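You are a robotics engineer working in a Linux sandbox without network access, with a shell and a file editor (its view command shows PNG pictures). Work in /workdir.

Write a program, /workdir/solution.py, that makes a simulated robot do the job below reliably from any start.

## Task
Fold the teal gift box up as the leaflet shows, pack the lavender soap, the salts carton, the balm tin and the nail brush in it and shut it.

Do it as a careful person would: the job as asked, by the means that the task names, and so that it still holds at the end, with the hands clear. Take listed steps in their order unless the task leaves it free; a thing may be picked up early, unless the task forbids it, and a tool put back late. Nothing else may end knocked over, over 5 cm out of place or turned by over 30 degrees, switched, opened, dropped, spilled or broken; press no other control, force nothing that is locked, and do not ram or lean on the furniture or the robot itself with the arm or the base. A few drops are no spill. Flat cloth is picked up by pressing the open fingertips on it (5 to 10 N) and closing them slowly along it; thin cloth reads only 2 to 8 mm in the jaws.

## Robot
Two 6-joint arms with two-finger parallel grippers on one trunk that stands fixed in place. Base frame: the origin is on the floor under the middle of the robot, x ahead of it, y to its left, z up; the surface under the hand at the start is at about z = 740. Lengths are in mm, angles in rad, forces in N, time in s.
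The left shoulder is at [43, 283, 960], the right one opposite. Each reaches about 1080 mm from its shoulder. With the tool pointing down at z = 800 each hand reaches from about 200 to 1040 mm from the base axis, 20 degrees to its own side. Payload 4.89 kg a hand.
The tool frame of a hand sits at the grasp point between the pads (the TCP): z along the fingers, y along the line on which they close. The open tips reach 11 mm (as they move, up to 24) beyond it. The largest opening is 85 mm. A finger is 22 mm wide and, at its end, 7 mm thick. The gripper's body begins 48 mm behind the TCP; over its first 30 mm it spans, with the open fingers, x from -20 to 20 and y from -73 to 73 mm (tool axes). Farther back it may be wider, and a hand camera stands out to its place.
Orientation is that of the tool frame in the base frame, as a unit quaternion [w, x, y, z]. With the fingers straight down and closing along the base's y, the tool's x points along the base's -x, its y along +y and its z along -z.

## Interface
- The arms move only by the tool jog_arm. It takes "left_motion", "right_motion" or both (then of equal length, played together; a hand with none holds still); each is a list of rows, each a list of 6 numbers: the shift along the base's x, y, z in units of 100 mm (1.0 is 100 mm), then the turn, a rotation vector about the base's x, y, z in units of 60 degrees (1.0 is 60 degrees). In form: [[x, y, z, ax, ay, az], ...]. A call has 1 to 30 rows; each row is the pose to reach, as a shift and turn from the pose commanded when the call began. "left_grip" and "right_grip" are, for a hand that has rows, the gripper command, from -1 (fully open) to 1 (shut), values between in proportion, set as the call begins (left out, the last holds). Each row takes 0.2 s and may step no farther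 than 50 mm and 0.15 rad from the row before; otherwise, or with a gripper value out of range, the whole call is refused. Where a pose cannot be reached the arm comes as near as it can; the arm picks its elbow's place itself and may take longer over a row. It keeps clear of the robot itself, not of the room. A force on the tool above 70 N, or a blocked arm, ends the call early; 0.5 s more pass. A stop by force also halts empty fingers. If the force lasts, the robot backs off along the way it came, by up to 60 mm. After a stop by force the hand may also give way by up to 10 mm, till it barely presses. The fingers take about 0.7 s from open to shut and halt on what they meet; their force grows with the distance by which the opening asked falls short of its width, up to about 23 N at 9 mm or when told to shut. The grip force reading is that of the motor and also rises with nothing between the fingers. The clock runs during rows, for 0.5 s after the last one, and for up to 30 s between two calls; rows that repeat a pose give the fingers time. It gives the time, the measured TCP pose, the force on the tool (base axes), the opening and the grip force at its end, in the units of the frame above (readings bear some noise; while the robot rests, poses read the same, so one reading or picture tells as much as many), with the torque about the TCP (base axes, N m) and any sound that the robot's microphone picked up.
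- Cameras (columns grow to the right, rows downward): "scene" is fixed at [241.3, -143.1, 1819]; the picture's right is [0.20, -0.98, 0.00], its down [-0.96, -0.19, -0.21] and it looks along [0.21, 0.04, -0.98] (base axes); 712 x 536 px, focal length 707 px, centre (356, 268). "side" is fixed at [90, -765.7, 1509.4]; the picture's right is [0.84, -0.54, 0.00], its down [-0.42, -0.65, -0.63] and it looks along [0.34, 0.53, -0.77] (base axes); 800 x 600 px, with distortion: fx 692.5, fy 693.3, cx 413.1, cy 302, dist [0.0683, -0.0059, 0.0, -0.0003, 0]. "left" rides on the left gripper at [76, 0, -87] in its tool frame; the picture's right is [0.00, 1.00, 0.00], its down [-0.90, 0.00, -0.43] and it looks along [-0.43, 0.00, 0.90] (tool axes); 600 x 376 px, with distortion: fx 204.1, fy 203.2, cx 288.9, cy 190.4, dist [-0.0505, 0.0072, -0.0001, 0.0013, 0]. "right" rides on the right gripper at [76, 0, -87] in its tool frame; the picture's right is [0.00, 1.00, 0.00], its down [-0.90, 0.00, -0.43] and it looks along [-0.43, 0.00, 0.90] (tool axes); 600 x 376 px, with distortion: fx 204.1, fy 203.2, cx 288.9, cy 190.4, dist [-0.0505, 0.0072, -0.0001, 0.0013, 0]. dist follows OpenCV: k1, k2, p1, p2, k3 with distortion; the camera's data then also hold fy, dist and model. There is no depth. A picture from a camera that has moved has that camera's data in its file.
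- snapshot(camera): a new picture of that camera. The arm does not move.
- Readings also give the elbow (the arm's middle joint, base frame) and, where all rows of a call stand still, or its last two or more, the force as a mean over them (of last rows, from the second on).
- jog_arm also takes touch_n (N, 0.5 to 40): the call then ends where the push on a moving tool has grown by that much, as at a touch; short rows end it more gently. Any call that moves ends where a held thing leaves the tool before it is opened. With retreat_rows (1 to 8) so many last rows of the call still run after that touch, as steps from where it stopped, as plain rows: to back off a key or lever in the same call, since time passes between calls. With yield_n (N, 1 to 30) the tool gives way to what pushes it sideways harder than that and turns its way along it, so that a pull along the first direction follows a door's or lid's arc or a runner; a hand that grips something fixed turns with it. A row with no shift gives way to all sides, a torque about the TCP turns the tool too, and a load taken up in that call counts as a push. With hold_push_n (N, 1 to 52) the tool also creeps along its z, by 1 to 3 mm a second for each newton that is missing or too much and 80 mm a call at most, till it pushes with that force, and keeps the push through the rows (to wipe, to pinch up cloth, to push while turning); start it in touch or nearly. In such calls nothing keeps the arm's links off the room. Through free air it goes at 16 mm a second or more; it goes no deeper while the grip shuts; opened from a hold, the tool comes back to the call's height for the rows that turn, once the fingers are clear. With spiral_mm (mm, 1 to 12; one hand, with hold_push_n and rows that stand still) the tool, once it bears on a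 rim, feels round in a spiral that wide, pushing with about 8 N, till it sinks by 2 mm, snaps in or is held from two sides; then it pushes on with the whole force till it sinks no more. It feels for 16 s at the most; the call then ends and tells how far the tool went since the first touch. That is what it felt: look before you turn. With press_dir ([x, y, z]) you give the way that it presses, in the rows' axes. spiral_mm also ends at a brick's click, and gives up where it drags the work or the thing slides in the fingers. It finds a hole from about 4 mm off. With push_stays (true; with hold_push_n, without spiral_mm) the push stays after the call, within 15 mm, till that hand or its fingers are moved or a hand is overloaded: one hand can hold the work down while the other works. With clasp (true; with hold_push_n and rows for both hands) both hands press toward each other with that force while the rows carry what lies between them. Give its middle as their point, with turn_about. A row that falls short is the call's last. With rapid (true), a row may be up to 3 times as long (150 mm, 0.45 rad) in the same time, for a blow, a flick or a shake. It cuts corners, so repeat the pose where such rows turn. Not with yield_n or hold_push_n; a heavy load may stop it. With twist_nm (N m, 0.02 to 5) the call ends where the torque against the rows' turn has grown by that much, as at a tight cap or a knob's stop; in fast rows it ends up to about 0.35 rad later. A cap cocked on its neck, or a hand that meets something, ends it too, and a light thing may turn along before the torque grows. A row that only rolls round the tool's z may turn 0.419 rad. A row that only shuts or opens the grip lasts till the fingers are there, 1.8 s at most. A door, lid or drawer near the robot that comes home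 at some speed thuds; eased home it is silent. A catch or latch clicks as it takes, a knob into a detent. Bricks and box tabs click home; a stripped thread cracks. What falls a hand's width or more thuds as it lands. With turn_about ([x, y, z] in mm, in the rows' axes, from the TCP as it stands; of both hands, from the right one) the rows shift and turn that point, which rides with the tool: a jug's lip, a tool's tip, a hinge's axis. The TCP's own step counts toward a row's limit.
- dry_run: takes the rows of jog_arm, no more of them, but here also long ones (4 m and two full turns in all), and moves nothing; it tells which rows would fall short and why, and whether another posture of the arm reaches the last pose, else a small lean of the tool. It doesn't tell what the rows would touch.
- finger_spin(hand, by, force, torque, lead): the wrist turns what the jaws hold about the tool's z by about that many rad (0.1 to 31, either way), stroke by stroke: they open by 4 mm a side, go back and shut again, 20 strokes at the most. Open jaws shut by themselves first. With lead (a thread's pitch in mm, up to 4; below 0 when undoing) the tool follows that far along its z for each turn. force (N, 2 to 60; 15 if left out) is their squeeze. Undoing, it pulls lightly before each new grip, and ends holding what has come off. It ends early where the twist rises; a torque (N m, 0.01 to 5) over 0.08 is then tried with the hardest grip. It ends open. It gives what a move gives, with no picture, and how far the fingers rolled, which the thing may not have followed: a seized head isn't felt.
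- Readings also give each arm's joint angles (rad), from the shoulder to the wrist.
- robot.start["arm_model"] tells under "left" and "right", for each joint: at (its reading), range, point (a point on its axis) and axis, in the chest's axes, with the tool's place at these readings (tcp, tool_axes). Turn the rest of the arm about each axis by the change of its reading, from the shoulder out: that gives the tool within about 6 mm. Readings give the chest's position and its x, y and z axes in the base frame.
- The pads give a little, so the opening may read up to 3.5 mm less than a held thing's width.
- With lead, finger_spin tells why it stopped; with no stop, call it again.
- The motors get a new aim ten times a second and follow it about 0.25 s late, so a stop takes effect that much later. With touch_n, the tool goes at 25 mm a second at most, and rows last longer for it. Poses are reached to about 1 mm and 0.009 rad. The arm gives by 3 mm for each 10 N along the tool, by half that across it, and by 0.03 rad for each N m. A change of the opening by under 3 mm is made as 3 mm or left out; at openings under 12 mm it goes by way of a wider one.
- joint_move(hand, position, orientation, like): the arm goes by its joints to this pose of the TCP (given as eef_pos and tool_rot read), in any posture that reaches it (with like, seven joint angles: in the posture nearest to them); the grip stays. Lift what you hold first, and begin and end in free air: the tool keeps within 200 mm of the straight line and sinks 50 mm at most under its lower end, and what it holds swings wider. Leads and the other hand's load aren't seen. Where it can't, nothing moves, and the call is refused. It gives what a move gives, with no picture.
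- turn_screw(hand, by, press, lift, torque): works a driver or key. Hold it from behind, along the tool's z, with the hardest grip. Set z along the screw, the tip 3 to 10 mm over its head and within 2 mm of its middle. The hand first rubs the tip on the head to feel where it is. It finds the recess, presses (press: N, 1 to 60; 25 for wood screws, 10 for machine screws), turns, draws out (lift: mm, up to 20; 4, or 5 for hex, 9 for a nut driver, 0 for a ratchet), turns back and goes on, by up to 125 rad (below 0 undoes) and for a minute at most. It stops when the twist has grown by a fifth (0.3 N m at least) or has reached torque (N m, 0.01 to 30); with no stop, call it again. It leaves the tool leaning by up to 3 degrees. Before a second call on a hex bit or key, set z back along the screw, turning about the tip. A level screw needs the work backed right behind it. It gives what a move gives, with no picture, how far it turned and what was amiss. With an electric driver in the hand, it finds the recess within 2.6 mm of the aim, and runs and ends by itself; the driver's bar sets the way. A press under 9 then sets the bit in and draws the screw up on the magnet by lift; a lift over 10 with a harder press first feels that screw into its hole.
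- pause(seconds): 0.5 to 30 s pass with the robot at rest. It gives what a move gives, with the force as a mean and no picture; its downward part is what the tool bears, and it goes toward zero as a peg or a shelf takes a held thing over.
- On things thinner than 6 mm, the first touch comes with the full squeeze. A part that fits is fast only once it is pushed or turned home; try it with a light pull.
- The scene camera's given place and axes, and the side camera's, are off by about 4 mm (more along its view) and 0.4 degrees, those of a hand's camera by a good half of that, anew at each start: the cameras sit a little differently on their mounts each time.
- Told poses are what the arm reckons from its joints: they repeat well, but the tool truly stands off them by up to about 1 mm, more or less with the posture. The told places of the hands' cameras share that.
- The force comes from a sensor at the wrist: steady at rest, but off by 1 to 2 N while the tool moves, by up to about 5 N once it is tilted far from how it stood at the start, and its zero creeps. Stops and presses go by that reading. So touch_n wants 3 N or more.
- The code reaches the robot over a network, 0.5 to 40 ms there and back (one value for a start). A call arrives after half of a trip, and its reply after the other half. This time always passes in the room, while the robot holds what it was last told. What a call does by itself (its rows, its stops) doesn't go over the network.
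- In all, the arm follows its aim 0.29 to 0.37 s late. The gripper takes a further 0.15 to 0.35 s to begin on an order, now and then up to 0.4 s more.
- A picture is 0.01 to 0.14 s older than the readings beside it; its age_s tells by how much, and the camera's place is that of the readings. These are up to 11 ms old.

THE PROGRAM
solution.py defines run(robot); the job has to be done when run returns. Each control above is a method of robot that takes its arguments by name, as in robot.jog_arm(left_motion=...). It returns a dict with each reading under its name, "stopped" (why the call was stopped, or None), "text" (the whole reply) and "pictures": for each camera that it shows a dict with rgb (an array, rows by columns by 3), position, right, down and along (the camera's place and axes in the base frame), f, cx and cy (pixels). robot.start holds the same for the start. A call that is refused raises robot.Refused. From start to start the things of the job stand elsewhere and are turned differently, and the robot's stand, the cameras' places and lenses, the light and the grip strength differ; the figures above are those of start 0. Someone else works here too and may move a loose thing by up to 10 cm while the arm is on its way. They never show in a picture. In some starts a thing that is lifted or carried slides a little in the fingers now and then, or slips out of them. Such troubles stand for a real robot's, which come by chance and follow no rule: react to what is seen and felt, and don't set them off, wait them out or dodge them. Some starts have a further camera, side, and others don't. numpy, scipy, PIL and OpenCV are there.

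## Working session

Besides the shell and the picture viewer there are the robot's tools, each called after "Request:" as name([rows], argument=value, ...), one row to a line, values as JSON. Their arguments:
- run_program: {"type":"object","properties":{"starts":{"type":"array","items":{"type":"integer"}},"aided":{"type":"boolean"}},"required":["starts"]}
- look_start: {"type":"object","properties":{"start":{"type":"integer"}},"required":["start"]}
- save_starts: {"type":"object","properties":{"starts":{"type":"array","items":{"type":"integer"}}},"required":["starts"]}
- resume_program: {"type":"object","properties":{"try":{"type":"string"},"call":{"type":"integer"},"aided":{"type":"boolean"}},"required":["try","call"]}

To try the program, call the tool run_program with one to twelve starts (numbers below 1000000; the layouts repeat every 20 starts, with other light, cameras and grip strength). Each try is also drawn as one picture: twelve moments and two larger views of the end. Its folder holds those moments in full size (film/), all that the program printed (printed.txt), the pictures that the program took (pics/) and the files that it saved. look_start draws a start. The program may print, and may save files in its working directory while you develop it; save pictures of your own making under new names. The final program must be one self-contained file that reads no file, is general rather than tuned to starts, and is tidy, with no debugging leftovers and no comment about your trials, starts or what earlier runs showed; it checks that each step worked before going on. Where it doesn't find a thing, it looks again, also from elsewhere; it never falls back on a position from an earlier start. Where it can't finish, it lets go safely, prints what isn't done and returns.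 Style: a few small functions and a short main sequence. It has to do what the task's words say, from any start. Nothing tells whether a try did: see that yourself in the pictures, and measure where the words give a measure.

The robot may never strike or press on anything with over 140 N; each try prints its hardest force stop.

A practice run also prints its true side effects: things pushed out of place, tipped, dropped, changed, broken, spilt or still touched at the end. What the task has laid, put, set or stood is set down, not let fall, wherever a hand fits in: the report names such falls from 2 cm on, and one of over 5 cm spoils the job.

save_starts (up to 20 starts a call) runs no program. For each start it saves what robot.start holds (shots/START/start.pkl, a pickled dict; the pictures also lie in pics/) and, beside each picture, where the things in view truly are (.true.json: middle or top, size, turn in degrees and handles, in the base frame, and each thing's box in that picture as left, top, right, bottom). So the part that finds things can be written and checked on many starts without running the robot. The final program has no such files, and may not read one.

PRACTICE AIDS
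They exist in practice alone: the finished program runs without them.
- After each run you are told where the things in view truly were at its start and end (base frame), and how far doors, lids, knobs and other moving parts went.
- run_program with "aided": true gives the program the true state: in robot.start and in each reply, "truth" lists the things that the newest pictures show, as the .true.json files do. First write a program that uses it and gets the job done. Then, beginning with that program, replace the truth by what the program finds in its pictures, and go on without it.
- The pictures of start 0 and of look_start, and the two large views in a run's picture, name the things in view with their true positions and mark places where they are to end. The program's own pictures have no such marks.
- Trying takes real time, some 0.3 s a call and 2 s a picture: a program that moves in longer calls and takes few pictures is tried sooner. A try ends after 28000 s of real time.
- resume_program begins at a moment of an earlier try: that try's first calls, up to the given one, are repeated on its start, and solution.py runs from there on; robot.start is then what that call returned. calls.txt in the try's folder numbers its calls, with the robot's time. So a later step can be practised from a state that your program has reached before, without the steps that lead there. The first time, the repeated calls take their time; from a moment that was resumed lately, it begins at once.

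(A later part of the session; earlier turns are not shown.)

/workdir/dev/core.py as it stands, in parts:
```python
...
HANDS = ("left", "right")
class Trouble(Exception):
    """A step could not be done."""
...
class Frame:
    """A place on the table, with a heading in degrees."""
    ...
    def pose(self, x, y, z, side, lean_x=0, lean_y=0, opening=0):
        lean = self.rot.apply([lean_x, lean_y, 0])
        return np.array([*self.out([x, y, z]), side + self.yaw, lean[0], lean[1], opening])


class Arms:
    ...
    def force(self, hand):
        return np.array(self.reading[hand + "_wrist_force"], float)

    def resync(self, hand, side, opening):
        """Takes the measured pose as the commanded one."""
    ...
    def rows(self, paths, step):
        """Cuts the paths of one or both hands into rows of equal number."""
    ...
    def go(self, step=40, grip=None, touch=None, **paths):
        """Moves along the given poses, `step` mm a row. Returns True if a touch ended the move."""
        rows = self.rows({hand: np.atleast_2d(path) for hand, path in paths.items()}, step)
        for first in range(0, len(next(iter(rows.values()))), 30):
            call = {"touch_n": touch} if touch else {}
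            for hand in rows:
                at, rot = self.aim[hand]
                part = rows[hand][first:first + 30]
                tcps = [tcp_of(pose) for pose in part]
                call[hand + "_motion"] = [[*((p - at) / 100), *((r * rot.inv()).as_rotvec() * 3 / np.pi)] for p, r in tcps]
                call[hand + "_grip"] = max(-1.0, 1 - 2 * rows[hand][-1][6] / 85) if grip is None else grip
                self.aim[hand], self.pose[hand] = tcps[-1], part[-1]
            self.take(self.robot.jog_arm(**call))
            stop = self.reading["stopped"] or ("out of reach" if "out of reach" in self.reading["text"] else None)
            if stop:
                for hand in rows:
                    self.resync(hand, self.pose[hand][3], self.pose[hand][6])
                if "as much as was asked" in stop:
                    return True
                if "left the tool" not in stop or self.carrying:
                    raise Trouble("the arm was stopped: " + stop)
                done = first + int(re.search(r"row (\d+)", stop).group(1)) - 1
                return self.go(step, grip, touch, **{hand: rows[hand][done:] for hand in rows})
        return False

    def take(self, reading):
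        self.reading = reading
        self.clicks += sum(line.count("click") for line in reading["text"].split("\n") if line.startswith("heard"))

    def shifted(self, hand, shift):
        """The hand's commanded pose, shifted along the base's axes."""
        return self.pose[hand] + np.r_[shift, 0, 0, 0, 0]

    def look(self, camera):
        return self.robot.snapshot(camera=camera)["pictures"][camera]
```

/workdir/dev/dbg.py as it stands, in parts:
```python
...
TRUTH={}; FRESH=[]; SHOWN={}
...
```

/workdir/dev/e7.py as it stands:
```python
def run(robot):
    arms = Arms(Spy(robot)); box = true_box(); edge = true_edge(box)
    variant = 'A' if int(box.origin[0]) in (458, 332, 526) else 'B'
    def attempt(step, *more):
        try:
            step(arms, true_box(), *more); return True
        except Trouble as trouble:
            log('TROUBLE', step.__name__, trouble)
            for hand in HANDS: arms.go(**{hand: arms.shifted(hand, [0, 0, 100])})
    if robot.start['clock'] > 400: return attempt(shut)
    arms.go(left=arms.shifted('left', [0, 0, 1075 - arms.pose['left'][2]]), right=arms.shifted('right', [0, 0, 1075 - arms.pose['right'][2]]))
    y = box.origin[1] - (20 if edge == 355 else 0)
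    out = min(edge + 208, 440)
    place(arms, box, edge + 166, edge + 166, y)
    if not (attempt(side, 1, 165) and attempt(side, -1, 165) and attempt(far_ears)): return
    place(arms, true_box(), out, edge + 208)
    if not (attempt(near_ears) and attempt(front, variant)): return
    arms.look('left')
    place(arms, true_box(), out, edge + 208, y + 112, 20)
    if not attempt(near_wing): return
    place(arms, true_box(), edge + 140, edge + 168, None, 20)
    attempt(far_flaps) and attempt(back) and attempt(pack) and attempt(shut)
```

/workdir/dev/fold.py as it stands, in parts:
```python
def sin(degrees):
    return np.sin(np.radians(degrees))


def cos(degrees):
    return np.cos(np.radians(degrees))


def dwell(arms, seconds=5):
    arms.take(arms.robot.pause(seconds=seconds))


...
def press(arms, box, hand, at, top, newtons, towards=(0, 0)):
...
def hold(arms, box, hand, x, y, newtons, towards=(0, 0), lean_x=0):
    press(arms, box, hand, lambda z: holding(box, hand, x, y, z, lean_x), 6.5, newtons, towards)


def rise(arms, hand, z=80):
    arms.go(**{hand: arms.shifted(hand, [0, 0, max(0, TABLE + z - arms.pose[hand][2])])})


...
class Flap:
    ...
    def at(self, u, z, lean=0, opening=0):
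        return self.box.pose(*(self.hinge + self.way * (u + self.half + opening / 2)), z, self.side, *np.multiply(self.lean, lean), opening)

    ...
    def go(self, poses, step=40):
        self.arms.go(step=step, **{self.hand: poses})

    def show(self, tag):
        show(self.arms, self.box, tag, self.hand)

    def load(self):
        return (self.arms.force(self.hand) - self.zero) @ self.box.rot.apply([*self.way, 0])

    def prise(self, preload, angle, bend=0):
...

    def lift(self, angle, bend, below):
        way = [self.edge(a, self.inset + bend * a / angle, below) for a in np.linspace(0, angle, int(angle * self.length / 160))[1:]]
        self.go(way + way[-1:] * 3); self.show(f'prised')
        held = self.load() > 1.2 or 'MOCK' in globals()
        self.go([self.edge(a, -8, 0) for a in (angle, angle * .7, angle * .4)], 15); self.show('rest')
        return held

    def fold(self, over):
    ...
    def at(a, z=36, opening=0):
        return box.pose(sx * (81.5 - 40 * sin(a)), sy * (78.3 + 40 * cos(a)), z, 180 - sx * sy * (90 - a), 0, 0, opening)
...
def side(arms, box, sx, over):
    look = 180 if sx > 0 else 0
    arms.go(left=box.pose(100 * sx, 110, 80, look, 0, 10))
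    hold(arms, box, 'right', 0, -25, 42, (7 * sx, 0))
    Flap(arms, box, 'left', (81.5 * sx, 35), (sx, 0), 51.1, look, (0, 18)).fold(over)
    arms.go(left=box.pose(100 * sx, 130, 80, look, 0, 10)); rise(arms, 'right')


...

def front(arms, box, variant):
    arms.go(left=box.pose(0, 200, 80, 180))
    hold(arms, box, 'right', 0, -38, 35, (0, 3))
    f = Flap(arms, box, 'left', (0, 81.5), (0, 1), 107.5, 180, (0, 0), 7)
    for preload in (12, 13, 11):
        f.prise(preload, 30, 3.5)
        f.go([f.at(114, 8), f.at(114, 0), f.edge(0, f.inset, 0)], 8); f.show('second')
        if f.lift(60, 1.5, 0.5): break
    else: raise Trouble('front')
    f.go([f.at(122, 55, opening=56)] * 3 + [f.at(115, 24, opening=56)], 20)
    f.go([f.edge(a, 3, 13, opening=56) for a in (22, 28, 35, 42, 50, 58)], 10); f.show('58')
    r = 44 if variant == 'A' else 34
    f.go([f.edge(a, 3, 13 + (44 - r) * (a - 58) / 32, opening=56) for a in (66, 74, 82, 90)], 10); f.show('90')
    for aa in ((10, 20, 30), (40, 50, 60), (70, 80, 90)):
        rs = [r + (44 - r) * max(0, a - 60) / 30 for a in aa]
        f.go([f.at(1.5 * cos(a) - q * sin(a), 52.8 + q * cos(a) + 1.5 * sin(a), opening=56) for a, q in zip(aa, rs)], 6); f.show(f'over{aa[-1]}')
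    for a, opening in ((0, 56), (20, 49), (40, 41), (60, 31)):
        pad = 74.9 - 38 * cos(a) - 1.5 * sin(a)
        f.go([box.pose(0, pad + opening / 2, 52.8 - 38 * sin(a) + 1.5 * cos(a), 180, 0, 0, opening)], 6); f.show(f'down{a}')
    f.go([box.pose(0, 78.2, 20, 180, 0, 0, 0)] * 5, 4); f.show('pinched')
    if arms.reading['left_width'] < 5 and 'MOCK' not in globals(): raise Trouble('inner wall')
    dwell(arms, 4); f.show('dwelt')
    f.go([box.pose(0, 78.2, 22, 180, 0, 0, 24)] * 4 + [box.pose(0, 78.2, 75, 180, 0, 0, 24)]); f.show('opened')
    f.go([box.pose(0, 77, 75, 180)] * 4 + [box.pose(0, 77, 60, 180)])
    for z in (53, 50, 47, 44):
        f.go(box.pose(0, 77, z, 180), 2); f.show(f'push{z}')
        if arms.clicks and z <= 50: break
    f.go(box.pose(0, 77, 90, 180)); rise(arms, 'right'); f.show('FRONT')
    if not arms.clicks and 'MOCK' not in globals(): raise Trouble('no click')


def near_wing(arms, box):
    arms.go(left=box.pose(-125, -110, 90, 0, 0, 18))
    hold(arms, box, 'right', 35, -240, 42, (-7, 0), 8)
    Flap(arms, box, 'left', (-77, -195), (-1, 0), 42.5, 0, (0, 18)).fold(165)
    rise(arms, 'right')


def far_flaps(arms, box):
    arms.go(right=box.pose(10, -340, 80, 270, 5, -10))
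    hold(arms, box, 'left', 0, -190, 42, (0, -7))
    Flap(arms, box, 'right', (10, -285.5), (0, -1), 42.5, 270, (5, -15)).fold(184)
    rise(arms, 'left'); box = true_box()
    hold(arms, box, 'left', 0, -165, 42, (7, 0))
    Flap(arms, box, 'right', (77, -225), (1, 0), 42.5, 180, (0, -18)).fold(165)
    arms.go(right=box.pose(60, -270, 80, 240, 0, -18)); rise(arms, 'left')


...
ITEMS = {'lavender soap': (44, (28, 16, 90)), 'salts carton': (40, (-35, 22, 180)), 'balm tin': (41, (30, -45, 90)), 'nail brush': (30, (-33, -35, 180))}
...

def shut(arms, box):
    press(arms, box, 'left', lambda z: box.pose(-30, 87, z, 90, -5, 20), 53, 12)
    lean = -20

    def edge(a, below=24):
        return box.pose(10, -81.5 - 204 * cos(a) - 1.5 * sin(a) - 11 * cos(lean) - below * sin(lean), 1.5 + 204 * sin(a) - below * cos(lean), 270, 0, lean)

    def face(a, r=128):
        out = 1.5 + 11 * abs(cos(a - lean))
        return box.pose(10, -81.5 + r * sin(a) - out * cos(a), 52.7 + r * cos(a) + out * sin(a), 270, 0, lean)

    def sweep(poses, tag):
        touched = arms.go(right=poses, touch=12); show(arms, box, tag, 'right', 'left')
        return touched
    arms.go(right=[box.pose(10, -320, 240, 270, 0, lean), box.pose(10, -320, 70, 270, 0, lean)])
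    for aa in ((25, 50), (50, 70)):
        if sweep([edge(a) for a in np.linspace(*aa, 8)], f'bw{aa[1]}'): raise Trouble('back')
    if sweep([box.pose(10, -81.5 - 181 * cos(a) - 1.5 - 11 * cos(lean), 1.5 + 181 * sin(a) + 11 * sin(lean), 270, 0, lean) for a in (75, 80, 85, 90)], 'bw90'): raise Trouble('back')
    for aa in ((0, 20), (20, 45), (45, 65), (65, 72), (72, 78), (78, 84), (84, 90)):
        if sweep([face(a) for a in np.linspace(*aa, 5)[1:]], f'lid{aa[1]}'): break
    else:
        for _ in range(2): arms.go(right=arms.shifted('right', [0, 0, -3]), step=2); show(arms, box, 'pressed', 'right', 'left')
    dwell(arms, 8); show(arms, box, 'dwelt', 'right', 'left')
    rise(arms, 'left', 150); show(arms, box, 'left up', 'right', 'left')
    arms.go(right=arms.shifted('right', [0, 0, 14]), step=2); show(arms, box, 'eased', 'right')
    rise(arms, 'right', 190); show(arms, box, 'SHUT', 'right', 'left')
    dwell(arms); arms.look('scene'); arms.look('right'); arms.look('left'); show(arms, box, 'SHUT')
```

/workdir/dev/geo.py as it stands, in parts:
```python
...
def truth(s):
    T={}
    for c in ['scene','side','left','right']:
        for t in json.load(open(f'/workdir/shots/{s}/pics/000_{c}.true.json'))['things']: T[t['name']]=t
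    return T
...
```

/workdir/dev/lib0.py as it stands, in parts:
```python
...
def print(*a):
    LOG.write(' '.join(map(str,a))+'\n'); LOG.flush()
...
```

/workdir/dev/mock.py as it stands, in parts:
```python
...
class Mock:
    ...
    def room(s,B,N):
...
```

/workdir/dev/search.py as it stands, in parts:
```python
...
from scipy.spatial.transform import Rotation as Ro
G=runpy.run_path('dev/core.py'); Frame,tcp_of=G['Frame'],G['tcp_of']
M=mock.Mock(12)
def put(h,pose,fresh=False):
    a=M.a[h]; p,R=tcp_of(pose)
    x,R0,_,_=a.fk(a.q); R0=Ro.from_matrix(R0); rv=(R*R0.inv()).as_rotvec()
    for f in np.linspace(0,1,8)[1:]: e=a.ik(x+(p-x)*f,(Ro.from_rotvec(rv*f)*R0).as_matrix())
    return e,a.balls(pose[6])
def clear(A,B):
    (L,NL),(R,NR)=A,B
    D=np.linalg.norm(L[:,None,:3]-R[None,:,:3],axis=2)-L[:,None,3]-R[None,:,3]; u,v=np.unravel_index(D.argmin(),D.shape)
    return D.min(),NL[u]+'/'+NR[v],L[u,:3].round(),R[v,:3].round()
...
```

View /workdir/v/a.png

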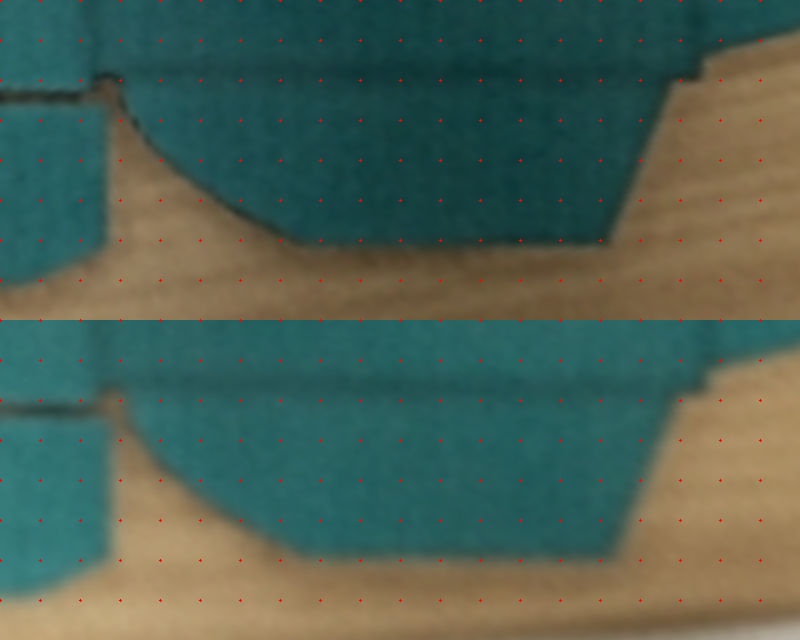

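View /workdir/runs/017_start12/pics/289_left.png

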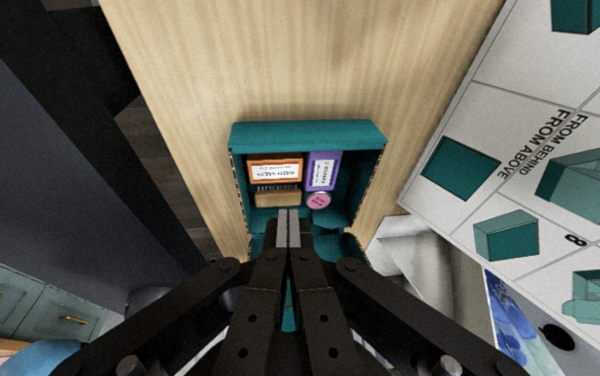

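```bash
cd /workdir
python3 - <<'E'
import re
s=open('dev/core.py').read()
old=s[s.index("            if stop:\n"):s.index("        return False\n")]
new='''            if stop:
                wanted = dict(self.pose)
                for hand in HANDS:
                    self.resync(hand, wanted[hand][3], wanted[hand][6])
                harmless = "as much as was asked" in stop or "left the tool" in stop and not self.carrying
                if not harmless:
                    raise Trouble("the arm was stopped: " + stop)
                for hand in HANDS:
                    if hand not in rows and np.linalg.norm((wanted[hand] - self.pose[hand])[:3]) > 2:
                        self.go(5, **{hand: wanted[hand]})
                if "as much as was asked" in stop:
                    return True
                done = first + int(re.search(r"row (\\d+)", stop).group(1)) - 1
                return self.go(step, grip, touch, **{hand: rows[hand][done:] for hand in rows})
'''
open('dev/core.py','w').write(s.replace(old,new))

s=open('dev/fold.py').read()
a=s.index("def front("); b=s.index("def near_wing(")
s=s[:a]+'''def front(arms, box, variant):
    arms.go(left=box.pose(0, 207, 80, 90))
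    hold(arms, box, 'right', 0, -38, 35, (0, 3))
    f = Flap(arms, box, 'left', (0, 81.5), (0, 1), 107.5, 90, (0, 0))
    for preload in (12, 13, 11, 14):
        f.prise(preload, 30, 3.5)
        f.go([f.at(114, 8), f.at(114, 1)], 8); f.engage(preload - 2, -1)
        if f.lift(60, 1.5, 0): break
    else: raise Trouble('front')
    f.side, f.half = 180, 7
    f.go([f.at(150, 55)]); f.go([f.at(122, 55, opening=56)] * 3 + [f.at(115, 26, opening=56)], 20)
    f.go([f.edge(a, 3, 13, opening=56) for a in (24, 29, 35, 42, 50, 58, 66, 74, 82, 90)], 10); f.show('90')
    f.go([f.at(1.5 * cos(a) - 44 * sin(a), 52.8 + 44 * cos(a) + 1.5 * sin(a), opening=56) for a in range(10, 91, 10)], 6); f.show('over')
    for a, r in ((0, 38), (20, 40), (40, 42), (57, 44)):
        pad = 74.9 - r * cos(a) - 1.5 * sin(a)
        f.go([box.pose(0, pad + 28, 52.8 - r * sin(a) + 1.5 * cos(a), 180, 0, 0, 56)], 6)
    f.show('down')
    f.go([box.pose(0, 78.2, 12, 180, 0, 0, 42)] * 4, 4); f.show('42')
    for push in (0, 2, 4, 4):
        f.go([box.pose(0, 78.2 + push, 10.5, 180, 0, 0, 0)] * 6, 4); f.show('pinched')
        if arms.reading['left_width'] < 12.5: break
        f.go([box.pose(0, 78.2, 10, 180, 0, 0, 36)] * 4, 4)
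    if not 5 < arms.reading['left_width'] < 12.5 and 'MOCK' not in globals(): raise Trouble('inner wall')
    dwell(arms, 4)
    f.go([box.pose(0, 78.2, 12, 180, 0, 0, 24)] * 4 + [box.pose(0, 78.2, 75, 180, 0, 0, 24)]); f.show('opened')
    f.go([box.pose(0, 77, 75, 180)] * 4 + [box.pose(0, 77, 60, 180)])
    for z in (53, 50, 47, 44):
        f.go(box.pose(0, 77, z, 180), 2); f.show(f'push{z}')
        if arms.clicks and z <= 50: break
    f.go(box.pose(0, 77, 90, 180)); rise(arms, 'right'); f.show('FRONT')
    if not arms.clicks and 'MOCK' not in globals(): raise Trouble('no click')


'''+s[b:]
s=s.replace('''    def lift(self''','''    def engage(self, preload, below):
        self.zero, self.inset = self.arms.force(self.hand), 2
        for _ in range(4):
            self.go([self.edge(0, self.inset, below)] * 2, 5)
            missing = preload - self.load()
            if abs(missing) < 1.5 or 'MOCK' in globals(): break
            self.inset += missing / 2.8
        self.show(f'engaged {self.inset:.1f}')

    def lift(self''')
s=s.replace("def far_flaps(arms, box):","def far_flaps(arms, box, over):").replace(".fold(184)",".fold(over)")
s=s[:s.index("def shut(")]+'''def shut(arms, box):
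    press(arms, box, 'left', lambda z: box.pose(-40, 84, z, 180, -15, 15), 54.5, 16)
    W = 56

    def finger(y, z, lean):
        """The pose that puts the rear finger's inner tip here."""
        return box.pose(25, y + W / 2 * cos(lean), z - W / 2 * sin(lean), 360, 6, lean, W)

    def edge(a, below=20, lean=-20):
        return finger(-81.5 - 204 * cos(a) - 1.5 * sin(a) - below * sin(lean), 1.5 + 204 * sin(a) - below * cos(lean), lean)

    def face(a, s, lean):
        return finger(-81.5 + s * sin(a) - 1.5 * cos(a), 52.7 + s * cos(a) + 1.5 * sin(a), lean)

    def sweep(poses, tag, step=40):
        touched = arms.go(right=poses, touch=14, step=step); show(arms, box, tag, 'right', 'left')
        return touched
    start = edge(38); start[1] -= 12
    arms.go(right=[box.pose(25, -260, 240, 360, 6, -20, W), start + [0, 0, 80, 0, 0, 0, 0], start])
    if sweep([edge(a) for a in np.linspace(38, 70, 9)], 'bw70'): raise Trouble('back')
    if sweep([finger(-81.5 - 181 * cos(a) - 1.5, 1.5 + 181 * sin(a), -20) for a in (75, 80, 85, 90)], 'bw90'): raise Trouble('back')
    for aa in ((0, 30), (30, 45), (45, 60)):
        if sweep([face(a, 128, max(-20, a - 62)) for a in np.linspace(*aa, 6)[1:]], f'lid{aa[1]}'): raise Trouble('lid')
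    for s in (112, 106, 100): sweep(face(60, s, -2), f'tuck{s}', 5)
    for aa in ((60, 69), (69, 73), (73, 77)):
        if sweep([face(a, 100, a - 62) for a in np.linspace(*aa, 4)[1:]], f'lid{aa[1]}'): break
    sweep([face(77, 120, 10), face(77, 120, -15)], 'freed')
    for aa in ((77, 84), (84, 90), (90, 92.5)):
        if sweep([face(a, 120, -15) for a in np.linspace(*aa, 4)[1:]], f'lid{aa[1]}'): break
    dwell(arms, 6); show(arms, box, 'dwelt', 'right', 'left')
    arms.go(right=arms.shifted('right', [0, 0, 14]), step=2); show(arms, box, 'eased', 'right')
    rise(arms, 'right', 190); rise(arms, 'left', 150); show(arms, box, 'SHUT', 'right', 'left')
    dwell(arms, 10); arms.look('scene'); arms.look('right'); arms.look('left'); show(arms, box, 'SHUT')
'''
open('dev/fold.py','w').write(s)
s=open('dev/e7.py').read()
s=s.replace("attempt(far_flaps)","attempt(far_flaps, (148, 140, 155)[int(box.origin[0]) % 3])")
open('dev/e7.py','w').write(s)
E
cat dev/core.py dev/dbg.py dev/fold.py dev/e7.py > solution.py; WARN=22 python3 dev/mock.py 0,12,10,7,18,1; python3 -c "
import sys; sys.path.insert(0,'dev')
from geo import *
for s in range(20): b=truth(s)['teal gift box']; print(s,int(b['centre'][0])%3,end='; ')"
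```

```text
--- start 0 edge 305 calls 203 time 446.9
  side:304 prise:238 #11 l-boat 12 w3
  side:304 prise:238 #11 l-gift 10 finger
  shut:426 shut:426 #182 right UNREACHED -124 [ 498. -338.  877.]
  shut:427 sweep:423 #183 right UNREACHED -54 [ 498. -235.  943.]
  shut:428 sweep:423 #184 right UNREACHED -11 [ 498. -173.  951.]
  shut:430 sweep:423 #185 right UNREACHED -2 [ 498. -159.  948.]
--- start 12 edge 205 calls 211 time 460.9
  side:304 prise:238 #11 l-boat 12 w3
  side:304 prise:238 #11 l-gift 10 finger
  near_ears:319 press:189 #58 r-boat 21 body
  far_flaps:370 prise:238 #141 r-gift 21 finger
  pack:398 pack:398 #164 l-boat 9 body
  pack:398 pack:398 #164 l-gift 17 finger
  pack:399 pack:399 #165 l-boat 12 body
  pack:401 pack:401 #166 l-boat 17 body
  shut:426 shut:426 #190 right UNREACHED -136 [ 400. -322.  877.]
  shut:427 sweep:423 #191 right UNREACHED -46 [ 400. -219.  943.]
--- start 10 edge 205 calls 211 time 458.3
  side:304 prise:238 #11 l-boat 12 w3
  side:304 prise:238 #11 l-gift 10 finger
  near_ears:319 press:189 #58 r-boat 21 body
  far_flaps:370 prise:238 #141 r-gift 21 finger
  shut:426 shut:426 #190 right UNREACHED -127 [ 400. -312.  877.]
  shut:427 sweep:423 #191 right UNREACHED -37 [ 400. -209.  943.]
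  shut:428 sweep:423 #192 right UNREACHED -10 [ 400. -178.  948.]
--- start 7 edge 255 calls 211 time 462.5
  side:304 prise:238 #11 l-boat 12 w3
  side:304 prise:238 #11 l-gift 10 finger
  far_flaps:370 prise:238 #141 r-gift 21 finger
  pack:398 pack:398 #164 l-boat 8 body
  pack:398 pack:398 #164 l-gift 16 finger
  pack:399 pack:399 #165 l-boat 12 body
  pack:401 pack:401 #166 l-boat 16 body
  shut:426 shut:426 #190 right UNREACHED -70 [ 450. -253.  877.]
  shut:427 sweep:423 #191 right UNREACHED -2 [ 450. -164.  937.]
--- start 18 edge 355 calls 203 time 445.5
  side:304 prise:238 #11 l-boat 12 w3
  side:304 prise:238 #11 l-gift 10 finger
  pack:398 pack:398 #162 l-boat 9 body
  pack:398 pack:398 #162 l-gift 16 finger
  pack:399 pack:399 #163 l-boat 12 body
  pack:401 pack:401 #164 l-boat 16 body
  shut:426 shut:426 #182 right UNREACHED -69 [ 548. -263.  877.]
  shut:427 sweep:423 #183 right UNREACHED -6 [ 548. -160.  943.]
--- start 1 edge 205 calls 211 time 460.1
  side:304 prise:238 #11 l-boat 12 w3
  side:304 prise:238 #11 l-gift 10 finger
  near_ears:319 press:189 #58 r-boat 21 body
  far_flaps:370 prise:238 #141 r-gift 21 finger
  shut:426 shut:426 #190 right UNREACHED -45 [ 400. -219.  877.]
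  shut:427 sweep:423 #191 right UNREACHED -10 [ 400. -177.  907.]
0 2; 1 2; 2 2; 3 1; 4 0; 5 1; 6 2; 7 2; 8 2; 9 2; 10 1; 11 2; 12 2; 13 1; 14 2; 15 1; 16 0; 17 0; 18 1; 19 1; 
```

```bash
cd /workdir && sed -i 's/z - W \/ 2 \* sin(lean), 360, 6, lean, W)/z - W \/ 2 * sin(lean), 180, 6, lean, W)/; s/box.pose(25, -260, 240, 360, 6, -20, W)/box.pose(25, -260, 240, 180, 6, -20, W)/; s/box.pose(-40, 84, z, 180, -15, 15), 54.5, 16/box.pose(-40, 84.5, z, 180, -18, 30), 55, 16/' dev/fold.py && cat dev/core.py dev/dbg.py dev/fold.py dev/e7.py > solution.py; WARN=25 python3 dev/mock.py 0,12,10,7,18,1,4,16 | grep -E "start|shut|front|arms"
```

```text
--- start 0 edge 305 calls 203 time 442.7
  shut:433 sweep:423 #193 arms 8 body/cam
  shut:434 sweep:423 #194 arms 12 body/cam
  shut:436 sweep:423 #197 arms 22 body/cam
  shut:438 shut:438 #198 arms 22 body/cam
--- start 12 edge 205 calls 211 time 456.7
  near_wing:360 fold:264 #110 arms 23 w3/upper
--- start 10 edge 205 calls 211 time 454.1
  shut:433 sweep:423 #201 arms 8 body/cam
  shut:434 sweep:423 #202 arms 12 body/cam
  shut:436 sweep:423 #205 arms 22 body/cam
  shut:438 shut:438 #206 arms 22 body/cam
--- start 7 edge 255 calls 211 time 458.3
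  shut:433 sweep:423 #201 arms 8 body/cam
  shut:434 sweep:423 #202 arms 12 body/cam
--- start 18 edge 355 calls 203 time 441.3
  shut:433 sweep:423 #193 arms 8 body/cam
  shut:434 sweep:423 #194 arms 12 body/cam
--- start 1 edge 205 calls 211 time 455.9
  shut:433 sweep:423 #201 arms 8 body/cam
  shut:434 sweep:423 #202 arms 12 body/cam
  shut:436 sweep:423 #205 arms 22 body/cam
  shut:438 shut:438 #206 arms 22 body/cam
--- start 4 edge 255 calls 211 time 459.7
  shut:433 sweep:423 #201 arms 8 body/cam
  shut:434 sweep:423 #202 arms 12 body/cam
  shut:436 sweep:423 #205 arms 22 body/cam
  shut:438 shut:438 #206 arms 22 body/cam
--- start 16 edge 255 calls 211 time 450.9
  shut:433 sweep:423 #201 arms 8 body/cam
  shut:434 sweep:423 #202 arms 12 body/cam
  shut:436 sweep:423 #205 arms 22 body/cam
  shut:438 shut:438 #206 arms 22 body/cam
```

```bash
cd /workdir && cat dev/search.py | head -40
```

```text
import sys,runpy,numpy as np
sys.path.insert(0,'dev'); import mock
from scipy.spatial.transform import Rotation as Ro
G=runpy.run_path('dev/core.py'); Frame,tcp_of=G['Frame'],G['tcp_of']
M=mock.Mock(12)
def put(h,pose,fresh=False):
    a=M.a[h]; p,R=tcp_of(pose)
    x,R0,_,_=a.fk(a.q); R0=Ro.from_matrix(R0); rv=(R*R0.inv()).as_rotvec()
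    for f in np.linspace(0,1,8)[1:]: e=a.ik(x+(p-x)*f,(Ro.from_rotvec(rv*f)*R0).as_matrix())
    return e,a.balls(pose[6])
def clear(A,B):
    (L,NL),(R,NR)=A,B
    D=np.linalg.norm(L[:,None,:3]-R[None,:,:3],axis=2)-L[:,None,3]-R[None,:,3]; u,v=np.unravel_index(D.argmin(),D.shape)
    return D.min(),NL[u]+'/'+NR[v],L[u,:3].round(),R[v,:3].round()
sin=lambda d:np.sin(np.radians(d)); cos=lambda d:np.cos(np.radians(d))
if __name__=='__main__':
  box=Frame(386,-225,0)
  ear=lambda a,z=36:box.pose(-(81.5-40*sin(a)),-(78.3+40*cos(a)),z,90+a,0,0,0)
  R=put('right',box.pose(55,-265,5,270,10,-20))[1]
  for a,z in((-10,80),(-10,58),(-10,36),(0,36),(45,36),(90,36),(154,36)): print(a,z,clear(put('left',ear(a,z))[1],R))
  box=Frame(393,-245,0)
  Ls=[put('left',ear(a))[1] for a in(-10,0,45,90,154)]
  for x,y,lx,ly in [(55,-265,10,-20),(0,-300,0,-25),(-60,-265,0,-25),(90,-200,10,-20),(55,-120,20,-20),(55,-20,25,-20),(55,40,25,0),(55,40,20,-20),(40,-310,10,-30)]:
    e,R=put('right',box.pose(x,y,5,270,lx,ly)); print(x,y,lx,ly,round(e),min((clear(L,R) for L in Ls),key=lambda c:c[0]),M.room(*R)['boat'])
```

```bash
cd /workdir && cat > /tmp/s1.py <<'E'
import sys; sys.path.insert(0,'dev')
from search import *
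box=Frame(421,-80,0); W=56
def face(a,s,lean,x,lx):
    y,z=-81.5+s*sin(a)-1.5*cos(a),52.7+s*cos(a)+1.5*sin(a)
    return box.pose(x,y+W/2*cos(lean),z-W/2*sin(lean),180,lx,lean,W)
res=[]
for xr,lxr in ((25,6),(25,15),(32,15),(32,22)):
  Rs=[put('right',face(*p,xr,lxr))[1] for p in ((60,128,-2),(77,100,15),(77,120,8),(92,120,-15))]
  for xl,side,lx,ly in ((-40,180,-18,30),(-40,180,-30,30),(-40,180,-10,42),(-40,135,-20,30),(-40,135,-10,40),(-30,90,0,45),(-30,90,-10,40),(-40,110,-15,38)):
    e,L=put('left',box.pose(xl,85,54,side,lx,ly))
    c=min((clear(L,R) for R in Rs),key=lambda c:c[0]); print(xr,lxr,'|',xl,side,lx,ly,round(e),round(c[0]),c[1],round(M.room(*L)['table'][0]))
E
python3 /tmp/s1.py
```

```text
25 6 | -40 180 -18 30 0 5 body/cam 85
25 6 | -40 180 -30 30 0 23 body/cam 78
25 6 | -40 180 -10 42 0 8 body/cam 68
25 6 | -40 135 -20 30 0 23 w3/cam 82
25 6 | -40 135 -10 40 0 33 body/cam 76
25 6 | -30 90 0 45 0 1 body/body 59
25 6 | -30 90 -10 40 0 3 body/body 70
25 6 | -40 110 -15 38 0 26 body/body 70
25 15 | -40 180 -18 30 0 24 body/cam 85
25 15 | -40 180 -30 30 0 43 body/cam 78
25 15 | -40 180 -10 42 0 22 body/cam 68
25 15 | -40 135 -20 30 0 36 w3/cam 82
25 15 | -40 135 -10 40 0 43 w3/cam 76
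25 15 | -30 90 0 45 0 6 body/link 59
25 15 | -30 90 -10 40 0 12 body/body 70
25 15 | -40 110 -15 38 0 35 body/body 70
32 15 | -40 180 -18 30 0 29 body/cam 85
32 15 | -40 180 -30 30 0 49 body/cam 78
32 15 | -40 180 -10 42 0 26 body/cam 68
32 15 | -40 135 -20 30 0 40 w3/cam 82
32 15 | -40 135 -10 40 0 46 w3/cam 76
32 15 | -30 90 0 45 0 10 body/link 59
32 15 | -30 90 -10 40 0 18 body/body 70
32 15 | -40 110 -15 38 0 41 body/body 70
32 22 | -40 180 -18 30 0 45 body/cam 85
32 22 | -40 180 -30 30 0 61 finger/finger 78
32 22 | -40 180 -10 42 0 40 body/cam 68
32 22 | -40 135 -20 30 0 53 w3/cam 82
32 22 | -40 135 -10 40 0 53 link/finger 76
32 22 | -30 90 0 45 0 14 body/link 59
32 22 | -30 90 -10 40 0 24 body/link 70
32 22 | -40 110 -15 38 0 46 body/link 70
```

```bash
cd /workdir && sed -i 's/box.pose(25, y + W \/ 2 \* cos(lean), z - W \/ 2 \* sin(lean), 180, 6, lean, W)/box.pose(22, y + W \/ 2 * cos(lean), z + 2.8 - W \/ 2 * sin(lean), 180, 15, lean, W)/; s/box.pose(25, -260, 240, 180, 6, -20, W)/box.pose(25, -260, 240, 180, 15, -20, W)/; s/box.pose(-40, 84.5, z, 180, -18, 30), 55, 16/box.pose(-38, 83, z, 180, -24, 28), 58.5, 16/' dev/fold.py && cat dev/core.py dev/dbg.py dev/fold.py dev/e7.py > solution.py; WARN=25 python3 dev/mock.py 0,10,7,18,1,4,16,14 | grep -E "start|shut|front|arms"
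```

```text
--- start 0 edge 305 calls 203 time 442.9
--- start 10 edge 205 calls 211 time 454.3
--- start 7 edge 255 calls 211 time 458.5
--- start 18 edge 355 calls 203 time 441.5
--- start 1 edge 205 calls 211 time 456.1
--- start 4 edge 255 calls 211 time 459.9
--- start 16 edge 255 calls 211 time 451.1
--- start 14 edge 255 calls 211 time 456.5
```

```bash
cd /workdir && python3 - <<'E'
s=open('dev/e7.py').read()
s=s.replace("    out = min(","    y = min(y, min(TRUTH[n]['centre'][1] for n in ITEMS if n in TRUTH) - 262)\n    out = min(")
open('dev/e7.py','w').write(s)
E
cat dev/core.py dev/dbg.py dev/fold.py dev/e7.py > solution.py; WARN=20 python3 dev/mock.py 0,10,7,18,17,4,16,13 | grep -E "start|shut|front|arms|UNRE"; python3 -c "
import sys; sys.path.insert(0,'dev')
from geo import *
for s in range(20):
  T=truth(s); b=T['teal gift box']; print(s,b['centre'][1],min(T[n]['centre'][1] for n in ('lavender soap','salts carton','balm tin','nail brush') if n in T)-262,end='; ')"
```

```text
--- start 0 edge 305 calls 203 time 442.9
--- start 10 edge 205 calls 211 time 454.3
--- start 7 edge 255 calls 211 time 458.5
--- start 18 edge 355 calls 203 time 444.5
--- start 17 edge 205 calls 211 time 457.9
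--- start 4 edge 255 calls 211 time 459.9
--- start 16 edge 255 calls 211 time 452.9
--- start 13 edge 205 calls 211 time 456.1
  shut:409 press:187 #188 left UNREACHED -9 [325. 141. 823.]
  shut:433 sweep:423 #201 arms -2 w3/cam
  shut:434 sweep:423 #202 arms -6 w3/cam
  shut:436 sweep:423 #205 arms 2 body/cam
  shut:438 shut:438 #206 arms 2 body/cam
  shut:439 rise:202 #208 left UNREACHED -4 [325. 141. 845.]
0 -221.0 -186.0; 1 -102.0 -65.0; 2 -26.0 -70.0; 3 -42.0 -77.0; 4 -225.0 -151.0; 5 -197.0 -224.0; 6 -129.0 -113.0; 7 -136.0 -112.0; 8 -106.0 -98.0; 9 11.0 -61.0; 10 -195.0 -171.0; 11 -162.0 -214.0; 12 -205.0 -217.0; 13 -23.0 -65.0; 14 -120.0 -116.0; 15 -56.0 -151.0; 16 -41.0 -84.0; 17 -148.0 -145.0; 18 -126.0 -196.0; 19 -95.0 -108.0; 
```

```bash
cd /workdir && sed -i 's/    y = min(y, min(TRUTH/    y = min(y, -172, min(TRUTH/' dev/e7.py && cat dev/core.py dev/dbg.py dev/fold.py dev/e7.py > solution.py; WARN=20 python3 dev/mock.py 0,10,7,18,17,4,16,13 | grep -E "start|shut|front|arms|UNRE"
```

```text
--- start 0 edge 305 calls 203 time 442.9
--- start 10 edge 205 calls 211 time 454.3
--- start 7 edge 255 calls 211 time 460.7
--- start 18 edge 355 calls 203 time 444.5
--- start 17 edge 205 calls 211 time 458.9
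--- start 4 edge 255 calls 211 time 459.9
--- start 16 edge 255 calls 211 time 458.1
--- start 13 edge 205 calls 211 time 462.9
```

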